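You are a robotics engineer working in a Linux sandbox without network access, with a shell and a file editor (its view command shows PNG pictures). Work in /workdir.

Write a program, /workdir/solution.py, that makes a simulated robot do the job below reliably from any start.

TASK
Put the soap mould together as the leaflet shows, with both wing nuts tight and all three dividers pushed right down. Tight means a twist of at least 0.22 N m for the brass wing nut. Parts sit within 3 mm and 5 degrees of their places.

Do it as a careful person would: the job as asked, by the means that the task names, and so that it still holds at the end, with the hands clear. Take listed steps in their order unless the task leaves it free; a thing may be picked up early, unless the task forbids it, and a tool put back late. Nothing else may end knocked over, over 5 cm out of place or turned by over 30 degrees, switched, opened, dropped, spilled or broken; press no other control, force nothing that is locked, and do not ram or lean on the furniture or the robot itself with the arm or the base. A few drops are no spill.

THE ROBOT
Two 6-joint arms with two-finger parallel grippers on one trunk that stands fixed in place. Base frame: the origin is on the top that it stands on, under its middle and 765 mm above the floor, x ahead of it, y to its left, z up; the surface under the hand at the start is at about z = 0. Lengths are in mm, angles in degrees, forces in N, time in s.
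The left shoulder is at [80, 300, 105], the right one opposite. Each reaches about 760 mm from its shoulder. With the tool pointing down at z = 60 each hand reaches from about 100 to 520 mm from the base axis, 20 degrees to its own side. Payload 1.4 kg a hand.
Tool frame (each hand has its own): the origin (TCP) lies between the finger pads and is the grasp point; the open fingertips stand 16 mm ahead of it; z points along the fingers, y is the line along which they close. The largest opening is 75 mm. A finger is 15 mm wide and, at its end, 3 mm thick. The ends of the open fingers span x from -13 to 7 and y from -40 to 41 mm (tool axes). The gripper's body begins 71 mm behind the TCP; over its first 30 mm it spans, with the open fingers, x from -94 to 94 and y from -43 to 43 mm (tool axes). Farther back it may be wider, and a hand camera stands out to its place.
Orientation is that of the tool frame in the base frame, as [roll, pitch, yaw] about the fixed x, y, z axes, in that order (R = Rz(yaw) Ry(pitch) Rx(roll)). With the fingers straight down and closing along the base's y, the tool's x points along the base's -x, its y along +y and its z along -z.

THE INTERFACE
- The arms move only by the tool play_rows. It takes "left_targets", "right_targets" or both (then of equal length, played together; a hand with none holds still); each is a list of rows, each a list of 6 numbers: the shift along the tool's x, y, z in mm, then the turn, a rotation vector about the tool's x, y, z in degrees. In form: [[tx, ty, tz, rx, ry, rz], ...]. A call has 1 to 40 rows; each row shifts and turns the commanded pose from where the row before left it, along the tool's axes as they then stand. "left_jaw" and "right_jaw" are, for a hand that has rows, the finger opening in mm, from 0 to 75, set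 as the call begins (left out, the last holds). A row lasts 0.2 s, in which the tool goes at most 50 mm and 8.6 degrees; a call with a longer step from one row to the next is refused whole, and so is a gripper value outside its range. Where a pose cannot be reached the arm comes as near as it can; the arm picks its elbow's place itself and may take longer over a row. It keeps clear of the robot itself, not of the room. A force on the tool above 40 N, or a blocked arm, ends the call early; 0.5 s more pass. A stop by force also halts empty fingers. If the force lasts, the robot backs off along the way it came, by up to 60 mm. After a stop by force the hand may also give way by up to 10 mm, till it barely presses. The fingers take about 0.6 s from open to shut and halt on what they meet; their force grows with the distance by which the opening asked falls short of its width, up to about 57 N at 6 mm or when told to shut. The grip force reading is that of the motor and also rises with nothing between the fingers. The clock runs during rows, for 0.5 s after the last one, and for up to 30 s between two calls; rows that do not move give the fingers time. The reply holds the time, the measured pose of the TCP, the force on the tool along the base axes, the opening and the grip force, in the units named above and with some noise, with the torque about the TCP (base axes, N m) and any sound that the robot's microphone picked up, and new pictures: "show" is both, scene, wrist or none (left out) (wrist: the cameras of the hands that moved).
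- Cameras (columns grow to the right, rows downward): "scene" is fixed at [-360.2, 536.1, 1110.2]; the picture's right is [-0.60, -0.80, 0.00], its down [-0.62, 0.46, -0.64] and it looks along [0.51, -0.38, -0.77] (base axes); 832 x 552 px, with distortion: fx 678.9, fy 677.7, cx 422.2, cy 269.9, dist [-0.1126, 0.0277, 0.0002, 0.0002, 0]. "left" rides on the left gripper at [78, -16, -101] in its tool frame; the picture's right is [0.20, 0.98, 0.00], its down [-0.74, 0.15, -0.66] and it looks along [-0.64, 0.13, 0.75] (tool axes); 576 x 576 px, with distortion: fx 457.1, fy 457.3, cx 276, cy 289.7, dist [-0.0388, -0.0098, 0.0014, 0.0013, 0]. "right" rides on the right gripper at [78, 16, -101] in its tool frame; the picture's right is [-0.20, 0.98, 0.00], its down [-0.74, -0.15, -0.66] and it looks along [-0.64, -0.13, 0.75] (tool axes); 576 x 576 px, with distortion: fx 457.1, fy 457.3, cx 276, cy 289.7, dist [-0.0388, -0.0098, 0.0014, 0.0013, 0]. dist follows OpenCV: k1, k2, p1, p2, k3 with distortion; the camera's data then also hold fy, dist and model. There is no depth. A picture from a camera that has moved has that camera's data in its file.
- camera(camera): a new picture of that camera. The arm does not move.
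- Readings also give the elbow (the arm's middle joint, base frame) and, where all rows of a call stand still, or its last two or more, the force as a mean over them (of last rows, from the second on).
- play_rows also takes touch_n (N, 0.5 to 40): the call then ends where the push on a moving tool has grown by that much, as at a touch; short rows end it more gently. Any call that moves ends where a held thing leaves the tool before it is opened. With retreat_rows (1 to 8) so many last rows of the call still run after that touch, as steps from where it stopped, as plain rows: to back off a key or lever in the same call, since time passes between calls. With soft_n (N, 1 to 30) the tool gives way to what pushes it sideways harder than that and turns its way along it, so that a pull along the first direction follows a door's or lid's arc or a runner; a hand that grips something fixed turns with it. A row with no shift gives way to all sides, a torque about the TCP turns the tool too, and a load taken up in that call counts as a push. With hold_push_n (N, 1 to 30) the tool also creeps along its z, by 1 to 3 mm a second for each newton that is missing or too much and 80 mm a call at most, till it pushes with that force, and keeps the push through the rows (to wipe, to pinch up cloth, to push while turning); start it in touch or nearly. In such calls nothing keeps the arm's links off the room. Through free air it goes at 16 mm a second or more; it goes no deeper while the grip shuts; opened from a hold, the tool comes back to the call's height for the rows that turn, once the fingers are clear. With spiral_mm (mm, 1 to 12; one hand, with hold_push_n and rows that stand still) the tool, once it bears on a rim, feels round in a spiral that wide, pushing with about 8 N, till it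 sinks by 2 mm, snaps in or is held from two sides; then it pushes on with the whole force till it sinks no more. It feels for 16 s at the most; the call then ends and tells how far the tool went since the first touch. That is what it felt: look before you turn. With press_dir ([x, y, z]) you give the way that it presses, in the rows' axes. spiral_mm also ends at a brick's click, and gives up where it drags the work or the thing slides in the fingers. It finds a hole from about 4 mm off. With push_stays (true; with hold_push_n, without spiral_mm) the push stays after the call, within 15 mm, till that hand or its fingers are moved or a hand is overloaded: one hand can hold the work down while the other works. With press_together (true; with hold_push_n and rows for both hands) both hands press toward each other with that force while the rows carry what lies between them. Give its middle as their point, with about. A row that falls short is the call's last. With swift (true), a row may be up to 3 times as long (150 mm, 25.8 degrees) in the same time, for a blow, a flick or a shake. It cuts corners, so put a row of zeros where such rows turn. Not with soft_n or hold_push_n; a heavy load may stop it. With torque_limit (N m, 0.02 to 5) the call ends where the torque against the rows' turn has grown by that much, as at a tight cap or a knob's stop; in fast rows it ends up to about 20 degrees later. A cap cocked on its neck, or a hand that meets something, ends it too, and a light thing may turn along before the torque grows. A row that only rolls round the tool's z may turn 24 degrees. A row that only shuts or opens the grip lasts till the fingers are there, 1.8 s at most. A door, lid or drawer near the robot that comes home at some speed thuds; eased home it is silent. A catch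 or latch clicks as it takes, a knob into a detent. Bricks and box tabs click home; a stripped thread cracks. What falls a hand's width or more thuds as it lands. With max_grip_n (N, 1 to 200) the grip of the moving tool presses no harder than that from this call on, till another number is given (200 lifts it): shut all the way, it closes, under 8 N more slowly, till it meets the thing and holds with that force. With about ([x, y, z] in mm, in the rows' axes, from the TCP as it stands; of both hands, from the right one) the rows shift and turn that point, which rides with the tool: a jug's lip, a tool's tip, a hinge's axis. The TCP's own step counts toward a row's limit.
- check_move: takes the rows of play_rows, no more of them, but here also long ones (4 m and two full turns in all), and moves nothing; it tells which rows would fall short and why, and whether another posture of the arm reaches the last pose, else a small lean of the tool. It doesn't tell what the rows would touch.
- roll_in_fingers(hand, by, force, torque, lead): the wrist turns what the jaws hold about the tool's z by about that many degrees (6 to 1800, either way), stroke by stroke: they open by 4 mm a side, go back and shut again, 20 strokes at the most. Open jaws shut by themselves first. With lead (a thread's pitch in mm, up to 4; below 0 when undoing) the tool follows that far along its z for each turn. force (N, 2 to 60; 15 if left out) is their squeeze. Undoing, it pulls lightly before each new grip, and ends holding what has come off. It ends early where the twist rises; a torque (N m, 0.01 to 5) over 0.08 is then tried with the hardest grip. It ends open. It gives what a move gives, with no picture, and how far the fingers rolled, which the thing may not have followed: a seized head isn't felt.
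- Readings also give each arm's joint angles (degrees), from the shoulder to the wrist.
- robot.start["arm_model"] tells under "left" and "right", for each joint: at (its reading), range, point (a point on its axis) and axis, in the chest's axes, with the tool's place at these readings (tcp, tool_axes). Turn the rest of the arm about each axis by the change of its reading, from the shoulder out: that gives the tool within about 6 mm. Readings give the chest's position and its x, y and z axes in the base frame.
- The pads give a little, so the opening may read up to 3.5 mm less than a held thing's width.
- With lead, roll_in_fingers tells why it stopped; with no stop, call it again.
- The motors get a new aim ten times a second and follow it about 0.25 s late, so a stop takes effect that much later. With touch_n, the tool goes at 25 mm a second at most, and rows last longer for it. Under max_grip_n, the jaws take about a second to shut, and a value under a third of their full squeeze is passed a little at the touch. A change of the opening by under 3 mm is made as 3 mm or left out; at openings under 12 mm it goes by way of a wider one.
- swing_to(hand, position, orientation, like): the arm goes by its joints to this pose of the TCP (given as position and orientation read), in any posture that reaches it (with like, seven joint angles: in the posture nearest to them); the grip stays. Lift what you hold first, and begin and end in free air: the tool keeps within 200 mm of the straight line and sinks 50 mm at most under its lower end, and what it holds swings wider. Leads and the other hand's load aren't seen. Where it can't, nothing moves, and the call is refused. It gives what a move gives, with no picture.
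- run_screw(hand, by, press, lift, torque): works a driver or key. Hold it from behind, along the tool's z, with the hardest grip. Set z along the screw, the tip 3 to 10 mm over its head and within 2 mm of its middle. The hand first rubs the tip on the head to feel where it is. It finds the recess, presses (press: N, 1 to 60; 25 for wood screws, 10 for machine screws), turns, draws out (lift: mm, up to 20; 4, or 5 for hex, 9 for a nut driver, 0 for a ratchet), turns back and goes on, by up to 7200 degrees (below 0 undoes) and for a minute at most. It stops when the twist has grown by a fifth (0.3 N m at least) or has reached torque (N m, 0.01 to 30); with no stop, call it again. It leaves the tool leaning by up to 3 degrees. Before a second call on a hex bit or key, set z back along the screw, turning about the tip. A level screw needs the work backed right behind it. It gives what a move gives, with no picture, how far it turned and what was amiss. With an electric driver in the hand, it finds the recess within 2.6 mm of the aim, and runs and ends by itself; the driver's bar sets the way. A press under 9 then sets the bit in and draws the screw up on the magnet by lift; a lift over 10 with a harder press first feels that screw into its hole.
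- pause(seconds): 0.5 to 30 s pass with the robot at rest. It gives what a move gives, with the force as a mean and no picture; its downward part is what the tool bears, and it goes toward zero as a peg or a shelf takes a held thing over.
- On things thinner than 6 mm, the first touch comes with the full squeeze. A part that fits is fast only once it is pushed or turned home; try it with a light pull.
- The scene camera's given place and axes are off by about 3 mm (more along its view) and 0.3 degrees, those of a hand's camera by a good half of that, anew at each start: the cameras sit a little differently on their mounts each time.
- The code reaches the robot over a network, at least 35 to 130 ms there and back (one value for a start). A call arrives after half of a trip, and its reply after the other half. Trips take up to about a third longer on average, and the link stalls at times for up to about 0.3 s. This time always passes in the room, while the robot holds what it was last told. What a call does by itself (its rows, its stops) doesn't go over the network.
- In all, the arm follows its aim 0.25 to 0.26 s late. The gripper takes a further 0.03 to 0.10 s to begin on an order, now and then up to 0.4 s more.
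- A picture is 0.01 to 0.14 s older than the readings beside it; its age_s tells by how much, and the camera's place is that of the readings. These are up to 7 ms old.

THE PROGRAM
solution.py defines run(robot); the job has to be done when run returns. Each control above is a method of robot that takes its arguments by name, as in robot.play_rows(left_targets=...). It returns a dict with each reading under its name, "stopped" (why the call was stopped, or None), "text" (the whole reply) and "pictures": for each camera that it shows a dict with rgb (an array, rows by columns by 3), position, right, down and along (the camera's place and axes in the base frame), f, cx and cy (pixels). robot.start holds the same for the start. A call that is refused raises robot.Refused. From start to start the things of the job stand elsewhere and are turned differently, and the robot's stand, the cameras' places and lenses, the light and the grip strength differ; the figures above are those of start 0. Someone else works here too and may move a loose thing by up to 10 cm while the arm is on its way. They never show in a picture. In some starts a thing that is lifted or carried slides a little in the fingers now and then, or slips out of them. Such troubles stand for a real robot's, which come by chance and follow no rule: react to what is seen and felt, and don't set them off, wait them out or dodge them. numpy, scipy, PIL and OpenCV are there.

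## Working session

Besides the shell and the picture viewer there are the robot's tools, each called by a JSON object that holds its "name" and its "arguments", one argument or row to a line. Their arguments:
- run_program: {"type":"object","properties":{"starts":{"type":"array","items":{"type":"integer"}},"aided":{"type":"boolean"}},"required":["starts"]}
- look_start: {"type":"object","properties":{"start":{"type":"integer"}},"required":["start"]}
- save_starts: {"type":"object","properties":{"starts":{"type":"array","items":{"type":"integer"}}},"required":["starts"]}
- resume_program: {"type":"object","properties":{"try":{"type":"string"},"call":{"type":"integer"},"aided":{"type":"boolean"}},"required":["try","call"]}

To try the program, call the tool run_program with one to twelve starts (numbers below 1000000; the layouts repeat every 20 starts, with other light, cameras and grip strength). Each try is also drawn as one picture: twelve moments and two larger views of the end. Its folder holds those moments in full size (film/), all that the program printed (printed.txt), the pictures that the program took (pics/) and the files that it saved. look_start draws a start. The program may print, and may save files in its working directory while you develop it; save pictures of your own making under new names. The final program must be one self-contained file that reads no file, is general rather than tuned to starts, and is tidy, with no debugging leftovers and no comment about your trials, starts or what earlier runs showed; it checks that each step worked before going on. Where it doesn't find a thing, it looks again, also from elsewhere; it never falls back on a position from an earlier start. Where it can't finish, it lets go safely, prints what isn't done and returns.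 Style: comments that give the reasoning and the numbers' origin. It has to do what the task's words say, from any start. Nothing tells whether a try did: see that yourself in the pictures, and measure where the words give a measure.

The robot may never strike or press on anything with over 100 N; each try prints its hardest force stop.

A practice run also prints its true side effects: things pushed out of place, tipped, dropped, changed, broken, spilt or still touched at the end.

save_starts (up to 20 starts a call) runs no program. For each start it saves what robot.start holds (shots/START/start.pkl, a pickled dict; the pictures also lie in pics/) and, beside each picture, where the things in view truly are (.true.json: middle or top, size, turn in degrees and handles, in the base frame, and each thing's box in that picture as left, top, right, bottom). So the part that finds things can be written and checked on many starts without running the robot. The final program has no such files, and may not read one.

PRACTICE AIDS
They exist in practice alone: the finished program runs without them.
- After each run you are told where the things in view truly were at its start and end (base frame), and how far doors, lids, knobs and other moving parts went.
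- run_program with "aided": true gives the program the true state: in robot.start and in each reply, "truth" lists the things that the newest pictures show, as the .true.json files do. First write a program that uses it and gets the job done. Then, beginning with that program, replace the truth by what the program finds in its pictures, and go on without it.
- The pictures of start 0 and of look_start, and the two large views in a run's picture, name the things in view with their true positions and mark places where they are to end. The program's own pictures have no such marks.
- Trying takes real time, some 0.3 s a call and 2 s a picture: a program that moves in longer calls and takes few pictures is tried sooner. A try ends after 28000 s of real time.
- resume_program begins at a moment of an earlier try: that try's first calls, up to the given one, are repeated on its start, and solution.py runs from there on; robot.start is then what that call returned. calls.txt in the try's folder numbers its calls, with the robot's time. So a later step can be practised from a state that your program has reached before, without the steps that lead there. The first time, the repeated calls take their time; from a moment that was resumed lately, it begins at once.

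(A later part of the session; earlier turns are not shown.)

```bash
cd /workdir && cat dev/ed.py && cat dev/build.py && cat dev/sm.sh && cat src/60_arm.py
```

```text
def sub(p,a,b):
    p='/workdir/src/'+[f for f in __import__('os').listdir('/workdir/src') if f.startswith(str(p))][0]
    s=open(p).read(); assert s.count(a)==1,(p,a,s.count(a)); open(p,'w').write(s.replace(a,b))
def cut(p,a,z,b):
    "replace from a up to (not including) z; z=None: to the end"
    p='/workdir/src/'+[f for f in __import__('os').listdir('/workdir/src') if f.startswith(str(p))][0]
    s=open(p).read(); assert s.count(a)==1,(p,a,s.count(a)); i=s.index(a); j=len(s) if z is None else s.index(z,i+1); open(p,'w').write(s[:i]+b+s[j:])
# build.py final | dev [state.pkl] [experiment.py]
import sys,glob,base64,re
src=''.join(open(f).read() for f in sorted(glob.glob('/workdir/src/*.py')))
if sys.argv[1]=='final':
    src=''.join(l for l in src.splitlines(True) if not l.rstrip().endswith('# dev'))
else:
    state=[a for a in sys.argv[2:] if a.endswith('.pkl')]
    src+='\nRESUME = %r\n'%(base64.b64encode(open(state[0],'rb').read()).decode() if state else '')+open('/workdir/dev/hooks.py').read()
    for a in sys.argv[2:]:
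        if a.endswith('.py'): src+='\n'+open(a).read()
compile(src,'solution.py','exec')
open('/workdir/solution.py','w').write(src);print(len(src.splitlines()),'lines')
# sm.sh RUNPREFIX: one line of events per try
for d in $(ls -d /workdir/runs/$1_start* | sort -t_ -k2.6 -n); do echo -n "${d##*_start}: "; python3 - $d <<'PY'
import sys,re
o=[]
for l in open(sys.argv[1]+'/log.txt'):
    w=l.split()
    if len(w)<3: continue
    if w[2]=='carry': o.append(' '+w[4][0].upper()+w[3][:2]+str(round(float(w[5]))))
    elif w[2]=='gripped' and o[-1:] and 'nu' in ''.join(o[-3:]): o.append('w%.0f/%.0f'%(float(w[9]),float(w[11])))
    elif w[2]=='held': o.append('' if w[4]=='True' else '>' if w[5]=='True' else '_')
    elif w[2]=='seated': o.append('.'+(w[-1] if w[-1]!='0' else ''))
    elif w[2]=='tight': o.append('T'+w[3][2:])
    elif w[2]=='measured': o.append('P' if w[5]=='True' else 'p')
    elif w[2]=='squared': o.append('Q')
    elif w[2]=='push': o.append(' PUSH@'+w[0])
    elif w[2]=='TROUBLE': o.append(' [%s %s]'%(w[0],' '.join(w[4:10])))
    elif w[2]=='KEY' and 'leant' in l or w[2]=='STOPPED' and 'torque' not in l: o.append(' {%s %s}'%(w[0],l[l.find(':')+1:].strip()[:50]))
    elif w[2]=='MOVED': o.append(' (%s moved %s)'%(w[0],l.split('[')[0].split()[-1]))
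    elif 'Traceback' in l: o.append(' CRASH')
    elif w[2]=='END': o.append(' %s %s'%(w[1],w[4]))
print(''.join(o)[:900])
PY
done

# ----------------------------------------------------------------------------
# Moving without touching anything
# ----------------------------------------------------------------------------

class Trouble(Exception):
    """A step didn't work out. The job looks again and retries, or gives up."""


class NoWay(Trouble):
    """A move was found to be impossible before it began."""


class Terrain:
    """A map of the heights of the known things. The hands always come from above, so it is enough."""

    CORNER, CELLS = np.array([-260.0, -760.0]), (1040, 1520)      # cells of 1 mm

    def __init__(self, bodies):
        pieces = [apply(b.pose(), p) for b in bodies for p in b.shape.pieces] + MAST[:1] + FOOT_PLATES
        self.heights = np.zeros(self.CELLS, np.float32)
        for piece in sorted(pieces, key=lambda p: p[:, 2].max()):
            outline = cv2.convexHull(np.rint((piece[:, :2] - self.CORNER)[:, ::-1] * 16).astype(np.int32))
            cv2.fillConvexPoly(self.heights, outline, float(piece[:, 2].max()), shift=4)
        self.widened = {0: self.heights}

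    def under(self, points, margin=0):
        """The greatest height within margin of each point."""
        if margin not in self.widened:
            self.widened[margin] = cv2.dilate(self.heights, np.ones((2 * margin + 1,) * 2, np.uint8))
        cells = np.fmin(np.fmax(points[..., :2] - self.CORNER + 0.5, 0), np.array(self.CELLS) - 1)
        i, j = np.moveaxis(cells.astype(int), -1, 0)
        return self.widened[margin][i, j]

    def hits(self, points, margin, above=None):
        return (points[..., 2] < self.under(points, margin) + (margin if above is None else above)).any(-1)


def outline_points(pieces, step):
    """Corners of the pieces, and points along their edges."""
    ends = np.array([e[:2] for p in pieces for e in hull_edges(ConvexHull(p))])
    points = [np.linspace(a, b, int(norm(b - a) / step) + 2) for a, b in ends]
    return np.unique(np.vstack(points).round(1), axis=0)


# The pads' front edge stands at x = 7, says the brief: a little ahead of the finger that the camera sees.
FINGER_POINTS = np.vstack([outline_points(FINGER[:3], 7), outline_points(FINGER[3:], 22), box([7], (0.3, 3), (16, 8, 0))])
PALM_POINTS = np.vstack([box(np.linspace(-94, 8, 6), np.linspace(-45, 45, 5), [-69]), outline_points(PALM[1:], 60)])
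CAMERA_POINTS = {side: outline_points(camera_pieces(side), 25) for side in (1, -1)}


def hand_points(side, opening):
    finger = FINGER_POINTS + (0, opening / 2, 0)
    return np.vstack([finger, finger * (1, -1, 1), PALM_POINTS, CAMERA_POINTS[side]])


def hand_balls(side, tool, opening, load=()):
    """Balls that cover a hand, its camera, and the points of what it holds (tool axes)."""
    y = opening / 2 + 8
    balls = [(-44, 0, -170, 45), (-44, 0, -115, 42), (85, -16 * side, -110, 33), (30, 0, -123, 25)]
    balls += [(x, s * (y + dy), z, r) for s in (-1, 1)
              for x, dy, z, r in ((-4, -5, 3, 17), (-18, 0, -26, 28), (-15, 6, -65, 30), (-65, 6, -68, 33))]
    balls = np.array(balls + [(*point, 12) for point in load])
    return apply(tool, balls[:, :3]), balls[:, 3]


def gap_between(these, those):
    (a, radii), (b, others) = these, those
    squares = (a * a).sum(-1)[..., None] + (b * b).sum(-1)[..., None, :] - 2 * a @ np.swapaxes(b, -1, -2)
    return (np.sqrt(np.abs(squares)) - radii[:, None] - others).min((-1, -2))


MAST_BALLS = (np.vstack([np.linspace((0, 0, 60), (-162, 0, 545), 12), [(-125, 0, 625)]]), np.r_[48, [32] * 11, 115])


class Arm:
    """Moves one arm. All poses given to it are true ones; it turns them into the robot's own readings."""

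    PARKED = np.array([-5.0, 2, 78, 75, 90, 0])     # high over its own board, with the hand drawn in
    NOTHING = np.array([[0, 0, -60.0]])             # a point between the fingers stands for no load

    def __init__(self, robot, world, name):
        self.robot, self.world, self.name = robot, world, name
        self.limb, self.side = world.limbs[name], world.limbs[name].side
        self.other = None
        self.aim = self.limb.read       # where the present command would bring the free arm to rest, as read
        self.jaw = self.limb.opening
        self.load, self.grip = None, 0.0    # what it holds, and the opening at which it took that
        self.imagined = None
        self.refused = np.zeros((0, 6))     # postures that lately didn't work out
        self.barred = np.zeros((0, 6))      # postures that the robot never allows
        self.random = np.random.default_rng(1)

    def pose(self):
        return self.limb.tool.pose()

    def play(self, aims, jaw=None, lag=30, **options):
        """Plays rows through these poses (as read), and tells why it was stopped, if it was.

        lag is how far (mm) the soft arm may stay behind without anything being amiss.
        """
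        if jaw is not None and jaw != self.jaw:
            self.jaw = options[self.name + "_jaw"] = float(np.clip(jaw, 0, 75))
        if apart(self.aim, aims[0])[1] > 8.4:       # a row may turn by 8.6 degrees at most
            aims = [between(self.aim, aims[0], 0.5), *aims]
        aims = np.array(aims)
        for i in range(0, len(aims), 40):
            some = aims[i:i + 40]
            rows = to_vector(inverse(np.concatenate([[self.aim], some[:-1]])) @ some)
            reply = self.robot.play_rows(**{self.name + "_targets": rows.tolist()}, **options)
            for limb in self.world.limbs.values():
                limb.note(reply)
            lacking = re.findall(r"short by ([\d.]+) mm", str([reply[key] for key in reply if "out of reach" in key]))
            short = not reply["stopped"] and (any(float(mm) > 1 for mm in lacking) or apart(some[-1], self.limb.read)[0] > lag)
            # A call that ends early leaves the command where the tool is.
            self.aim = self.limb.read if reply["stopped"] or short else some[-1]
            self.check_grip()
            self.other.check_grip()
            if short:
                self.shun(solve_joints(self.side, some[-1]))
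                raise Trouble(f"the {self.name} arm fell short")
            if reply["stopped"]:
                return reply["stopped"]
        return None

    def move(self, aims, jaw=None, **options):
        """The same where no stop is to be expected."""
        stopped = self.play(aims, jaw, **options)
        if stopped:
            raise Trouble(f"the {self.name} arm was stopped: {stopped}")

    def check_grip(self):
        """The thinnest part holds the fingers 3 mm apart, so they close by more than half of that if it slips out."""
        part, opening = self.load, self.limb.opening
        if part and opening < self.grip - 1.8:
            if opening > 1.5:
                self.grip, part.known = opening, False
                raise Trouble(f"the {part.kind} twisted in the fingers")
            part.place(None, part.pose(), np.zeros(6))
            part.known, self.load = False, None
            raise Trouble(f"the {part.kind} slipped from the fingers")

    def as_read(self, poses):
        q = self.limb.solve(poses)
        if (joint_margin(q) < -0.5).any():
            raise NoWay(f"the {self.name} arm can't reach there")
        return chain(self.side, q)[-1]

    def steps(self, goal, step=25.0, angle=6.0):
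        """Poses on the straight way from the present aim to a true pose."""
        goal = self.as_read(goal)
        distance, turned = apart(self.aim, goal)
        count = int(max(distance / step, turned / angle)) + 1
        return between(self.aim, goal, np.arange(1, count + 1) / count)

    def learn_rest(self):
        """In free air: friction leaves the arm about 1 mm off at random, sag more steadily; take half of it in."""
        distance, turned = apart(self.aim, self.limb.read)
        self.aim = between(self.aim, self.limb.read, 0.5 if distance < 3 and turned < 1 else 0.85)

    def go(self, goal, within=None, step=15.0):
        """Goes straight to a pose; with `within`, it tries until it is that near (mm) or rests on something."""
        before = self.limb.force[2]
        for _ in range(4 if within else 1):
            self.move(self.steps(goal, step))
            # Friction alone changes the reading by up to 6 N.
            if self.limb.force[2] > max(before, 0) + 8:
                break
            self.learn_rest()
            distance, turned = apart(goal, self.pose())
            if within is None or (distance < within and turned < within / 2):
                break

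    def bear_down(self):
        """Presses straight down, with nearly the 40 N that would end a call, till nothing gives; then it eases off.

        A push fit takes up to 25 N, and the joints' friction adds to the reading. The arm gives 1 mm for 1 to 3 N.
        """
        for _ in range(20):
            height, deeper = self.pose()[2, 3], np.clip((36 - self.limb.force[2]) / 3, 1.5, 7)
            dev("   press", self.pose()[:3, 3], self.limb.force, deeper)  # dev
            if self.play(shift(z=np.linspace(0, -deeper, 4)[1:]) @ self.aim, lag=70) or norm(self.limb.force) > 37:
                break
            if self.limb.force[2] > 32 and height - self.pose()[2, 3] < 0.4 * deeper:
                break
        dev("   pressed", self.pose()[:3, 3], self.limb.force)  # dev
        self.play(self.steps(shift(z=-2) @ self.pose(), 4))

    def set_jaw(self, opening):
        self.play([self.aim], opening)

    @contextlib.contextmanager
    def holding(self, points):
        """For planning: reckons with these points in the hand (tool axes), or with None as an empty hand."""
        self.imagined = self.NOTHING if points is None else points
        try:
            yield
        finally:
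            self.imagined = None

    def load_points(self, count):
        points = self.imagined
        if points is None:
            points = apply(self.load.relative(), self.load.shape.points) if self.load else self.NOTHING
        return points[::len(points) // count + 1]

    def balls(self, q, opening=None):
        """Balls that cover the links, and balls that cover the hand with its load."""
        frames = self.limb.frames(q)
        opening = max(self.limb.opening, self.jaw) if opening is None else opening
        return arm_balls(frames), hand_balls(self.side, frames[-1], opening, self.load_points(24))

    def own_gap(self, q, opening=None):
        """The room that the hand has from its own arm (but for the last links), and either from the camera's mast."""
        (centres, radii), hand = self.balls(q, opening)
        return np.minimum.reduce([gap_between(hand, (centres[..., :-5, :], radii[:-5])),
                                  gap_between(hand, MAST_BALLS), gap_between((centres, radii), MAST_BALLS)])

    def load_gap(self, q):
        """The same for the thing in the hand, which the robot doesn't know of."""
        frames, points = self.limb.frames(q), self.load_points(24)
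        (centres, radii), load = arm_balls(frames), (apply(frames[-1], points), np.full(len(points), 8.0))
        return np.minimum(gap_between(load, (centres[..., :-5, :], radii[:-5])), gap_between(load, MAST_BALLS))

    def link_gap(self, q, terrain):
        """The room under the links; the wrist's motor comes lowest."""
        centres, radii = arm_balls(self.limb.frames(q))
        return np.min([(centres[..., 6:, 2] - share * radii[6:] - terrain.under(centres[..., 6:, :], reach)).min(-1)
                       for share, reach in ((1, 22), (0.7, 45))], 0)

    def shun(self, q):
        self.refused = np.vstack([self.refused, np.nan_to_num(q)])

    def shuns(self, q):
        """Whether postures are like one that didn't work out."""
        return (np.abs(q[..., None, :] - np.vstack([self.refused, self.barred])).max(-1) < 7).any(-1)

    def gap_to_other(self, q, posture=None, opening=None):
        """The room between this arm and the other one, as that stands or in a given posture."""
        others = self.other.balls(self.other.limb.joints.q if posture is None else posture)
        return np.minimum.reduce([gap_between(a, b) for a in self.balls(q, opening) for b in others])

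    def crowding(self, q, terrain, opening, alone=False):
        """For postures: 0 with ample room, 1 where it gets close to something, 2 where it may touch.

        With `alone`, the other arm is taken to be parked, for it can be sent away.
        """
        points = apply(self.limb.frames(q)[-1], np.vstack([hand_points(self.side, opening), self.load_points(250)]))
        gap = np.minimum.reduce([4 + 0.7 * self.own_gap(q, opening), self.load_gap(q), self.link_gap(q, terrain),
                                 self.gap_to_other(q, self.PARKED if alone else None) - 8])
        return np.where(terrain.hits(points, 5) | (gap < 4), 2, terrain.hits(points, 18) | (gap < 20))

    def terrain(self, without=None):
        carried = (self.load, self.other.load, without)
        return Terrain([b for b in self.world.known() if b not in carried])

    def along(self, corners, step, angle):
        """Postures along straight joint moves through the corners, at most that far apart."""
        path = [corners[0]]
        for a, b in zip(corners, corners[1:]):
            tools = chain(self.side, np.linspace(a, b, 9))[-1]
            distances, angles = apart(tools[:-1], tools[1:])
            count = int(8 * max(distances.max() / step, angles.max() / angle)) + 1
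            path += list(np.linspace(a, b, count + 1)[1:])

    def route(self, goal, opening):
        """The shortest of some ways to a posture, with room to spare; the detours lift the hand at either end."""
        start, terrain = self.limb.joints.q, self.terrain()

        def lifted(q, degrees, joints):
            return np.clip(q + degrees * np.array([0, *joints, 0, 0]), LOWER + 3, UPPER - 3)

        # By the shoulder, or by the elbow, which also takes the hand away from the upper arm.
        lifts = [(-1, 0, 1), (-1, 0, 0), (0, -1, 0.5)]
        ways = [[start, goal]]
        ways += [[start, lifted(start, a, joints), lifted(goal, b, joints), goal]
                 for a, b in ((5, 5), (12, 12), (0, 14), (14, 0), (22, 22), (34, 34)) for joints in lifts]
        plain = len(ways)
        for joints in lifts * 17:
            a, b, c = self.random.uniform(0, 30, 3)
            middle = lifted((start + goal) / 2 + self.random.normal(0, (15, 8, 15, 15, 15, 30)), c + 10, joints)
            ways.append([start, lifted(start + self.random.normal(0, 2, 6), a, joints), middle, lifted(goal, b, joints), goal])
        best, refusals = (np.inf, None), 0
        for number, corners in enumerate(ways):
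            path = self.along(corners, 9, 3)
            if len(path) >= best[0] or (number >= plain and best[1] is not None):
                continue
            crowding = self.crowding(path, terrain, opening)
            # It may have to begin in a tight spot, so the first steps are only made costly.
            cost = len(path) + 8 * (crowding ** 2).sum()
            shunned = self.shuns(path)
            if cost < best[0] and not (crowding[3:] == 2).any() and not (shunned[1:] > shunned[:-1]).any():
                if self.objection(path):
                    refusals += 1
                else:
                    best = (cost, corners)
                if refusals > 6:
                    break
        return best[1]

    def objection(self, path):
        """Asks the robot about the way through these postures. Returns why it would fall short, or an empty text."""
        aims = chain(self.side, path[np.linspace(0, len(path) - 1, min(len(path), 40)).astype(int)])[-1]
        rows = to_vector(inverse(np.concatenate([[self.aim], aims[:-1]])) @ aims)
        return self.robot.check_move(**{self.name + "_targets": rows.tolist()})["text"].partition("fall short")[2]

    def require(self, q):
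        """Makes sure that the arm can take a posture at all, and sends the other arm out of the way."""
        if joint_margin(q) < 0:
            raise NoWay(f"the {self.name} arm can't reach there")
        way = np.linspace(self.limb.joints.q, q, 13)[1:]
        if self.gap_to_other(way).min() < 30 and not self.other.load and not np.array_equal(q, self.PARKED):
            with contextlib.suppress(NoWay):
                self.other.park()
        if self.own_gap(q) < 35 and "no clear posture" in self.objection(way):
            self.barred = np.vstack([self.barred, q])
            raise NoWay(f"the {self.name} arm would come too near the robot")

    def travel(self, q, jaw=None):
        """Goes to a posture by a free way."""
        self.require(q)
        opening = self.limb.opening if self.load else max(self.limb.opening, self.jaw if jaw is None else jaw)
        corners = self.route(q, opening)
        if corners is None and not (self.other.parked() or self.other.load or np.array_equal(q, self.PARKED)):
            self.other.park()
            corners = self.route(q, opening)
        if corners is None:
            self.shun(q)
            raise NoWay(f"the {self.name} arm finds no free way")
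        # Well under the rows' limits: gentle enough that the soft arm stays on its path.
        self.move(chain(self.side, self.along(corners, 28, 7)[1:])[-1], jaw)
        self.learn_rest()

    def parked(self):
        return np.abs(self.limb.joints.q - self.PARKED).max() < 4

    def park(self):
        if not self.parked():
            self.refused = self.refused[np.abs(self.refused - self.PARKED).max(1) > 7]
            self.travel(self.PARKED)

    def rise_clear(self):
        """Rises until the hand and its load are clear of all things."""
        terrain, points = self.terrain(), np.vstack([hand_points(self.side, self.limb.opening), self.load_points(250)])
        with contextlib.suppress(NoWay):
            for _ in range(5):
                if terrain.hits(apply(self.pose(), points), 8):
                    self.go(shift(z=20) @ self.pose(), step=7)

    def snap(self, watch=()):
        """Takes a picture with this hand's camera and corrects the estimate by it."""
        self.picture = self.robot.camera(camera=self.name)["pictures"][self.name]
        return self.world.see(self.world.view(self.name, self.picture), watch)

    def viewpoint(self, target, bodies=(), distance=220.0, unlike=(), keep_off=()):
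        """A posture from which the camera sees the bodies well, with the target point between the open fingers.

        It differs from the ways of looking in `unlike`, and leaves the other arm room for the postures keep_off.
        """
        yaw, pitch, far = grid(np.arange(-180, 180, 15.0), (-15, 0, 12, 25, 40, 55), distance * np.array([0.85, 1, 1.2, 1.45]))
        turns, mount = turn(Z, yaw) @ turn(Y, -pitch) @ DOWN, self.limb.camera.relative()
        # 12 degrees off the camera's axis, away from the gripper's body.
        ahead = apply(mount, far[:, None] * unit(np.array([0, -0.22, 1])))
        tools = shift(*(target - (turns[:, :3, :3] @ ahead[..., None])[..., 0]).T) @ turns
        q = self.limb.solve(tools)
        good = np.flatnonzero((joint_margin(q) > 4) & ~self.shuns(q))
        good = good[self.crowding(q[good], self.terrain(), 75, alone=not keep_off and not self.other.load) == 0]
        for posture in keep_off:
            good = good[self.gap_to_other(q[good], posture, 75) > 25]
        if not len(good):
            return None
        tools, q, far = tools[good], q[good], far[good]
        ways = unit(target - (tools @ mount)[:, :3, 3])
        merit = (distance / np.maximum(far, distance)) ** 1.5 * np.exp(-norm(q - self.limb.joints.q, axis=1) / 500)
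        for way in unlike:
            merit *= 1 - 0.9 * np.exp(-(norm(ways - way, axis=1) / 0.5) ** 2)
        if not bodies:
            return q[np.argmax(merit * ways[:, 2] ** 2)]
        best, known, lens = (0, None), self.world.known(), self.limb.lens
        for _ in range(14):
            i = np.argmax(merit)
            camera = tools[i] @ mount
            lens.block(*robot_outline(self.limb, self.other.limb, camera, tools[i], 75))
            c = Contour(lens, camera, bodies, known)
            # What counts is the body that shows least, and then the first one.
            shown = np.bincount(c.owner, c.weights, len(bodies))
            best = max(best, (merit[i] * shown[0] * min(shown.min(), 40), q[i]), key=lambda b: b[0])
            merit = np.where(norm(ways - ways[i], axis=1) < 0.25, 0, merit)
            if not merit.any():
                break
        return best[1]

    def look_at(self, target, bodies, distance, unlike=(), keep_off=()):
        """Takes a picture from such a viewpoint, watching the first body. Returns the verdicts, or None if it can't."""
        for _ in range(3):
            q = self.viewpoint(target, bodies, distance, unlike, keep_off)
            if q is None:
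                break
            try:
                self.travel(q, 75)
            except NoWay:
                dev("  no way to a viewpoint", self.name, q)  # dev
                continue
            return self.snap(bodies[:1])
        return None

    def line_of_sight(self, target):
        return unit(target - self.limb.camera.pose()[:3, 3])
```

```bash
cd /workdir && sed -n 1,400p src/80_job.py
```

```text
# ----------------------------------------------------------------------------
# The job
# ----------------------------------------------------------------------------

class Descent:
    """Lowers a held part onto a seat, a pose on the base.

    Friction leaves the soft joints a few millimetres off their aim, by much the same
    each time that they go the same way; so the aim is offset by what the readings show.
    """

    def __init__(self, arm, seat):
        self.arm, self.part, self.seat = arm, arm.load, seat
        self.offset = np.zeros(6)
        self.nudge = np.zeros(6)        # where it wants to be, from the target: the way in may lie a little off

    def target(self):
        return self.arm.world.base.pose() @ self.seat

    def tool(self, height, offset=(0,) * 6):
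        return self.target() @ shift(z=height) @ to_pose(offset) @ inverse(self.part.relative())

    def error(self):
        return to_vector(inverse(self.target()) @ self.part.pose())

    def height(self):
        return self.error()[2]

    def move(self, height, step=3.0):
        self.arm.move(self.arm.steps(self.tool(height, self.offset + self.nudge), step))
        dev("   move", height, self.error(), self.arm.limb.force, self.offset)  # dev

    def learn(self, gain):
        limit = np.array([4, 4, 0, 1, 1, 1])
        self.offset = np.clip(self.offset - gain * (self.error() - self.nudge), -limit, limit)

    def near(self, height):
        """Comes down to just over a height, in steps from which it learns."""
        for above, gain in ((7.0, 0.8), (3.5, 0.6), (0.5, 0.5)):
            if self.height() > height + above + 2.5:
                self.move(height + above, 5 if above > 5 else 2)
                self.learn(gain)

    def try_elsewhere(self, tipped):
        """After landing on a rim. If that tipped the part in the fingers, the way in lies toward the end that sank."""
        x, y = self.arm.random.normal(0, 0.5, 2)
        self.nudge[:2] = np.clip(self.nudge[0] + 0.7 * np.sign(tipped), -1.4, 1.4) + x / 3 if abs(tipped) > 0.8 else x, y
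        self.offset /= 2


class Screwing:
    """Screws down a nut that sits on its stud: half a turn by the wing tips, let go, swing back, and so on."""

    TIGHT = 0.34        # N m as read: the 0.22 asked for, and up to 0.1 that is only the joints' friction
    OPEN = 66.0         # the fingers pass the wings by 10 mm

    def __init__(self, arms, world, nut):
        self.world, self.nut = world, nut
        self.arm = min(arms, key=lambda arm: norm(foot(arm.side)[:3, 3] - nut.middle()))
        self.stud = shift(np.copysign(STUD_X, nut.relative()[0, 3]), 0, WALL_TOP)
        self.offset = np.zeros(3)       # what the arm needs on top of a position to come to it
        self.yaws = self.choose_arc()

    def state(self):
        """The nut's turn, and its height over the lug."""
        T = inverse(self.stud) @ self.nut.relative()
        return yaw_of(T), np.clip(T[2, 3], 0, NUT_BITES)

    def note(self, yaw, height):
        self.nut.place(self.world.base, self.stud @ shift(z=height) @ turn(Z, yaw), sigmas(0.4, 0.5, 0.5, 2))

    def tool(self, yaw, height):
        return self.world.base.pose() @ self.stud @ shift(z=height) @ turn(Z, yaw) @ self.grasp

    def reached(self, yaw):
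        """The turn (near that one) and the height at which the hand is."""
        T = inverse(self.tool(yaw, 0) @ inverse(self.grasp)) @ self.arm.pose() @ inverse(self.grasp)
        return yaw + yaw_of(T), T[2, 3]

    def room(self, q):
        """For postures: the degrees left to the joints' ends, with 3 mm of room from the robot counted as one."""
        gaps = np.minimum(self.arm.own_gap(q, self.OPEN), self.arm.gap_to_other(q, Arm.PARKED, self.OPEN) - 12)
        return np.minimum(joint_margin(q), np.nan_to_num(gaps) / 3) - 20 * self.arm.shuns(q)

    def choose_arc(self):
        """Picks the hand's lean, and 195 degrees of turn, that leave the joints and the robot's body most room."""
        arm, yaws, best = self.arm, np.arange(0, 560, 5.0), (-np.inf,)
        for lean in (0, -7, 7, -14, 14, -21, 21):
            # With the wing tips 10 mm ahead of the TCP, the fingertips stay 6 mm or more over the lug.
            self.grasp = shift(z=WING_TIP[1]) @ turn(X, lean) @ turn(Z, 90) @ pinch(-2.5, 10)
            room = self.room(arm.limb.solve(self.tool(yaws, NUT_BITES)))
            room = np.lib.stride_tricks.sliding_window_view(room, 40).min(1)
            first = np.argmax(room)
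            best = max(best, (min(room[first], 12) - abs(lean) / 7, self.grasp, yaws[first:first + 40]), key=lambda b: b[0])
        dev("arc", best[0], tilt_of(best[1] @ DOWN), best[2][0])  # dev
        self.grasp = best[1]
        return best[2]

    def arc(self, start, end, height, rate):
        yaws = np.linspace(start, end, int(abs(end - start) / rate) + 2)[1:]
        return list(self.arm.as_read(shift(*self.offset) @ self.tool(yaws, height)))

    def look(self):
        """Measures where the mould has got to, for each stroke may shift it, and how the wings stand."""
        arm, nut, base = self.arm, self.nut, self.world.base
        base.loosen(sigmas(1.5, 0, 0, 0.6))
        shown, share = arm.snap([nut])[nut]
        if base.suspect:
            raise Trouble("the base isn't where it was")
        if shown > World.ENOUGH and share < World.FITS + 0.1:
            yaw, height = self.state()
            poses = base.pose() @ self.stud @ shift(z=height) @ turn(Z, np.arange(0, 180, 12.0))
            found = Hunt(self.world, nut).choose(self.world.view(arm.name, arm.picture), poses, sigmas(0.7, 1.5, 1, 7))
            self.note(yaw_of(inverse(base.pose()) @ nut.pose()) if found else yaw, height)
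            nut.suspect &= not (found or nut.fast)
            dev("  wings", found, yaw, self.state())  # dev
            if nut.suspect:
                raise Trouble("the nut isn't on its stud")

    def come_down(self):
        """Lowers the open hand round the nut, at the turn where the arm reaches highest."""
        arm = self.arm
        arm.other.park()
        q = arm.limb.solve(self.tool(self.yaws, LIFT))
        best = np.argmax(self.room(q).clip(max=10) + self.yaws / 200)
        arm.travel(q[best], self.OPEN)
        self.look()
        arm.go(self.tool(self.yaws[best], self.state()[1]), step=6)
        return self.yaws[best]

    def swing(self, yaw, height):
        """Opens the hand and turns it round the nut; the still rows give the fingers time."""
        self.arm.move([self.arm.aim] * 4 + self.arc(self.here, yaw, height, 15), self.OPEN, swift=True)
        self.here = yaw

    def swing_back(self, look, behind=0.0, below=0.0):
        """Swings back as far as the arc allows: to the wing tips, or that many degrees behind and mm below them."""
        first = self.yaws[0] + 12
        for again in (False, True):
            yaw, height = np.add(self.state(), (behind, -below))
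            if not again or abs((yaw - self.here + 90) % 180 - 90) > 6:
                self.swing(first + (yaw - first) % 180, height)
                self.offset[2] += 0.6 * (height - self.reached(self.here)[1])
                if look and not again:
                    self.look()

    def stroke(self, look):
        """Takes the nut by its wing tips and turns it as far as the arc goes. Returns whether it resisted."""
        arm, end = self.arm, self.yaws[0]
        self.swing_back(look)
        arm.set_jaw(0)
        if abs(arm.limb.opening + 1 - 2 * WING_TIP[0]) > 2.5:
            raise Trouble("the fingers miss the nut's wings")
        # Aiming 2 mm low presses with about 4 N: the thread catches, and the mould stays down.
        # As the turn begins, friction alone lets the torque grow by up to 0.2 N m.
        height = self.state()[1]
        stopped = arm.play(self.arc(self.here, end, height - 2, 8.2) + self.arc(end, end, height - 2, 1) * 2, torque_limit=0.3)
        yaw = self.reached((self.here + end) / 2)[0]
        height -= PITCH * (self.here - yaw) / 360
        dev("  stroke", self.here - yaw, self.reached(yaw)[1], height, arm.limb.opening, arm.limb.force, arm.limb.torque[2])  # dev
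        self.note(yaw, height)
        self.here = yaw if stopped else end
        if stopped:
            self.offset = (arm.pose() - self.tool(yaw, height - 1))[:3, 3]      # a stop resets the command
        if height < NUT_BITES - PITCH:
            for part in [self.nut] + self.world.of("side") + self.world.of("end"):
                part.fast = True
        return bool(stopped)

    def tighten(self):
        """Turns the nut on in small steps, reading the twist at rest. Returns whether it got tight within the arc.

        The wing tips would slip from the pads at 0.3 N m. So now the fingers take the boss, with the wings between them.
        """
        arm, twists, behind = self.arm, [0.0], 80
        self.swing_back(True, behind, 3)
        arm.set_jaw(0)
        height = self.state()[1]
        # Readings scatter by some 0.03 N m, so two in a row have to agree. The twist grows by 0.1 N m in 15 degrees.
        while min(twists[-2:]) < self.TIGHT and self.here > self.yaws[0]:
            self.here = max(self.here - np.clip(75 * (self.TIGHT - twists[-1]), 4, 12), self.yaws[0])
            arm.move(self.arc(self.here, self.here, height - 5, 1) * 4)
            twists.append(arm.limb.torque[2])
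            dev("  twist", self.here, twists[-1], arm.limb.opening, arm.limb.force, self.reached(self.here)[1])  # dev
        self.note(self.reached(self.here)[0] - behind, height)
        return min(twists[-2:]) >= self.TIGHT

    def run(self):
        """Screws the nut down and tightens it; a last picture has to show it down on the lug."""
        entry = self.here = self.come_down()
        # 12 half turns bring it down, and the thread may take two more to catch. The arc may run out once in tightening.
        tight = any(self.stroke(look=number % 2 == 1) and (self.tighten() or self.tighten()) for number in range(22))
        self.swing(entry, 2)
        self.arm.go(self.tool(entry, LIFT), step=8)
        self.look()
        dev("tight", tight / 50, self.state(), to_vector(self.world.base.pose()))  # dev
        if not tight or self.state()[1] > 4:
            raise Trouble("the nut doesn't screw down")
        self.nut.home = True


class Job:
    # Where the boards, the base and the leaflet are looked for first: x, y, and the usual turn.
    AREAS = {"right board": ((200, 440), (-380, -80), 0), "left board": ((200, 480), (180, 480), 0),
             "base": ((200, 380), (-100, 220), 90), "leaflet": ((470, 680), (-120, 240), 90)}
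    PATIENCE = 3600.0       # seconds; the job takes about 1000

    def __init__(self, robot):
        self.robot, self.world = robot, World(robot.start)
        self.left, self.right = self.arms = [Arm(robot, self.world, name) for name in ("left", "right")]
        self.left.other, self.right.other = self.right, self.left
        self.misses = collections.Counter()     # failed grips on each part since it was last moved
        self.jams = collections.Counter()       # how often each part wouldn't go in
        self.presses = collections.Counter()    # how often the fingertips have pressed each divider

    def find(self, view, body):
        """Looks for a large thing all over its area of the overview."""
        xs, ys, yaw = self.AREAS[body.kind]
        x, y = grid(np.arange(*xs, 7.0), np.arange(*ys, 7.0))
        hunt = Hunt(self.world, body)
        poses = hunt.guess(view, turn(Z, yaw + np.arange(-20, 21, 4.0)), np.c_[x, y, 0 * x], 12, 5)
        body.suspect = not hunt.choose(view, poses, sigmas(6, 0.3, 0.05, 2.5))
        for b in hunt.group:
            b.known = True
        dev("find", body.kind, to_vector(body.pose()), body.suspect)  # dev

    def park(self):
        """Parks both arms; one that is hemmed in by the other goes second."""
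        for arm in self.arms + self.arms[:1]:
            with contextlib.suppress(NoWay):
                arm.park()

    def overview(self):
        return self.robot.camera(camera="scene")["pictures"]["scene"]

    def survey(self):
        """Finds the large things. Seeing them from several postures also tells where the arms truly are."""
        world, pictures = self.world, self.robot.start["pictures"]
        view = world.view("scene", pictures["scene"])
        large = (world.right_board, world.left_board, world.base, world.leaflet)
        for body in large:
            self.find(view, body)
        world.see(view)
        for arm in self.arms:
            world.see(world.view(arm.name, pictures[arm.name]))
        self.park()
        # With the arms out of the way, what they hid shows better.
        view = world.view("scene", self.overview())
        for body in large:
            if body.suspect:
                self.find(view, body)
        for arm in self.arms:
            arm.snap()
        world.see(view)
        for arm, board in ((self.left, world.left_board), (self.right, world.right_board)):
            arm.look_at(world.base.middle(), [world.base], 300)
            arm.look_at(board.middle(), [board], 260)
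        # The nuts lie loose; the search for them begins at the free end of their board.
        for nut in world.of("nut"):
            nut.place(None, world.right_board.pose() @ shift(-100, 30, BOARD_TOP), np.zeros(6))

    def visit(self, body, place, unlike=(), placed=True):
        """Looks closely at a place with the nearer free hand; if the body is `placed` there, so that it shows well.

        Returns that arm and the verdicts, or two None.
        """
        distance = np.clip(140 + body.shape.radius, 170, 280) if body.known or body.kind == "nut" else 270
        for arm in sorted(self.arms, key=lambda arm: -arm.side * place[1]):
            verdict = None if arm.load else arm.look_at(place, [body] * placed, distance, unlike)
            if verdict is not None:
                return arm, verdict
        return None, None

    def confirm(self, body, unlike=()):
        """Whether a close look, or else a second one from another side, bears out where a thing is thought to be."""
        for _ in range(2):
            arm, verdict = self.visit(body, body.middle(), unlike)
            if arm is None:
                return not body.suspect
            if verdict[body][1] > self.world.FITS + 0.07:
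                return True
            unlike = [*unlike, arm.line_of_sight(body.middle())]
        return False

    def examine(self, body, place, patience=1):
        """Whether a lost thing turns up near a place; it gives up after `patience` looks that show nothing."""
        hunt, first, unlike, votes = Hunt(self.world, body), place, [], 0
        while patience and len(unlike) < 5:
            arm, _ = self.visit(body, place, unlike, votes > 0)
            if arm is None:
                break
            votes = hunt.add(arm.name, arm.picture, place)
            if votes > 1:
                body.known = True
                self.world.see(self.world.view(arm.name, arm.picture), [body])
                dev("found", body.kind, body.middle(), tilt_of(body.pose()))  # dev
                return True
            patience -= votes < 1
            place = body.middle() if votes > 0 else first
            unlike.append(arm.line_of_sight(place))
        body.place(None, shift(*(first - body.shape.middle)), np.zeros(6))
        return False

    def haunts(self, body):
        """Where to look for a lost thing, and how patiently: where it was, where the overview hints, then all over."""
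        last = body.middle() * (1, 1, 0) + (0, 0, 20)
        yield last, 2
        self.park()
        Hunt(self.world, body).add("scene", self.overview(), last)
        yield body.middle(), 2
        x, y = grid((130, 280, 430), np.arange(-450, 451, 150.0))
        for place in sorted(np.c_[x, y, 0 * x + 20], key=lambda place: norm(place - last)):
            yield place, 1
        yield last, 3

    def search(self, body):
        """Finds a thing anew."""
        body.known, body.seat, body.home = False, None, False
        if not any(self.examine(body, *haunt) for haunt in self.haunts(body)):
            raise Trouble(f"the {body.kind} is lost")
        if body.kind in GRASPS:
            self.note_seat(body)

    def note_seat(self, part):
        """If a part stands in one of its seats, it rides on the base from now on. Returns whether it does."""
        nut, short, divider = part.kind == "nut", part.kind == "short", part.kind in DIVIDERS
        base, pose = self.world.base, part.pose()
        # Down in the mould a short divider's slot doesn't show; but upside down it couldn't have got there.
        if short and pose[2, 2] < 0:
            pose = pose @ part.shape.turned_over(X)
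        # A divider is judged by its upper edge: the rest lies in shade, where it may seem to lean as it can't.
        mark = shift(*(part.shape.middle * (1, 1, 1 + divider)))
        most_aside, most_height, most_lean, most_swivel = SEATED[part.kind]
        for number, seats in enumerate(seats_of(part.kind)):
            seat, off = min(zip(seats, inverse(base.pose() @ seats @ mark) @ pose @ mark), key=lambda pair: abs(yaw_of(pair[1])))
            error = np.r_[off[:3, 3], 0, -off[2, 0] / RAD, yaw_of(off)]
            # The walls keep a short divider level, better than the pictures can tell.
            height = error[2] if short else proud(part, error)
            if norm(error[:2]) < most_aside and height < most_height and tilt_of(off) < most_lean and abs(error[5]) < most_swivel:
                # The pictures are good to about 1 mm; the oftener a divider was pressed, the likelier that is all it is.
                allowed = min(1.4 + 0.5 * self.presses[part], 3) if divider else 3
                unpressed = part.kind == "long" and not self.presses[part]
                part.seat, part.home = number, height < allowed and abs(error[5]) < SQUARE and not (nut or unpressed)
                # Of the errors, it keeps those that its seat has the play for.
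                kept = (0, 0, 1, 0, 0, 1) if nut or short else (1, 0.5, not part.home, 0, not part.home, 0)
                part.place(base, seat @ to_pose(error * kept), sigmas(0.4, 0.7, 1, 2) if nut or short else sigmas(0.4, 0.4, 0.3, 0.1))
                self.world.of("long")[0].fast |= short
                return True
        return False

    def review(self):
        """Makes sure of every thing that is missing or that a picture has cast doubt on."""
        for body in self.world.bodies:
            if body is not self.world.leaflet and body not in (self.left.load, self.right.load):
                doubtful = body.suspect and not body.fast
                if not body.known or (doubtful and (body.kind == "nut" or not self.confirm(body))):
                    self.search(body)
                body.suspect = False

    def gainsays(self, arm, body):
        """Takes a picture. Returns whether the thing ought to show in it where it is thought to be, and doesn't."""
        shown, share = arm.snap([body])[body]
        body.suspect = shown > 2 and share < World.FITS
        return body.suspect

    def miss(self, part, hold, why):
        """Gives up a grip. If that happens twice running, the next one will be different."""
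        part.suspect = True
        self.misses[part] += 1
        if self.misses[part] > 1:
            hold.arm.shun(hold.arm.limb.solve(part.pose() @ hold.grasp))
        raise Trouble(f"the {part.kind} {why}")

    def seize(self, part, hold, way, stages):
        """Brings the open hand in along a direction, looking from each of these distances, and shuts it on the part."""
        arm, terrain = hold.arm, hold.arm.terrain(without=part)
        for distance in (*stages, 0):
            if self.gainsays(arm, part):
                self.miss(part, hold, "isn't where it was")
            # The part may prove to lie a little lower or more aslant than the plan took it to.
            points = apply(part.pose() @ hold.grasp, hand_points(arm.side, hold.opening))
            dip = (terrain.under(points) + 1 - points[:, 2]).max().clip(0)
            if dip > 5:
                self.miss(part, hold, "has shifted")
            grasp = shift(z=dip) @ part.pose() @ hold.grasp
            arm.go(shift(*(distance * way)) @ grasp, 1.5 if hold.press or not distance else None, step=8 if distance else 4)
        if hold.press:
            arm.move(arm.steps(shift(*(-hold.press * way)) @ grasp, 2))
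        off = to_vector(inverse(part.pose() @ hold.grasp) @ arm.pose())
        arm.set_jaw(0)
        dev("gripped", off, arm.limb.opening, "tilt", tilt_of(arm.pose() @ DOWN), "sink", self.world.sinking(part), arm.limb.force[2])  # dev
        # The pads give, so the opening reads a little under the width.
        if abs(arm.limb.opening + 1.2 - hold.width) > 2.4 + hold.slack:
            self.miss(part, hold, f"holds the fingers {arm.limb.opening} mm apart")
        self.misses[part] = self.presses[part] = 0
        # The pads centre the part, and square it up if it has flat faces.
        flat = part.kind != "nut"
        off *= (1, 0, 1, 0, 1, 0) if flat else (1, 0, 1, 1, 1, 1)
        if isinstance(part.parent, Body):
```

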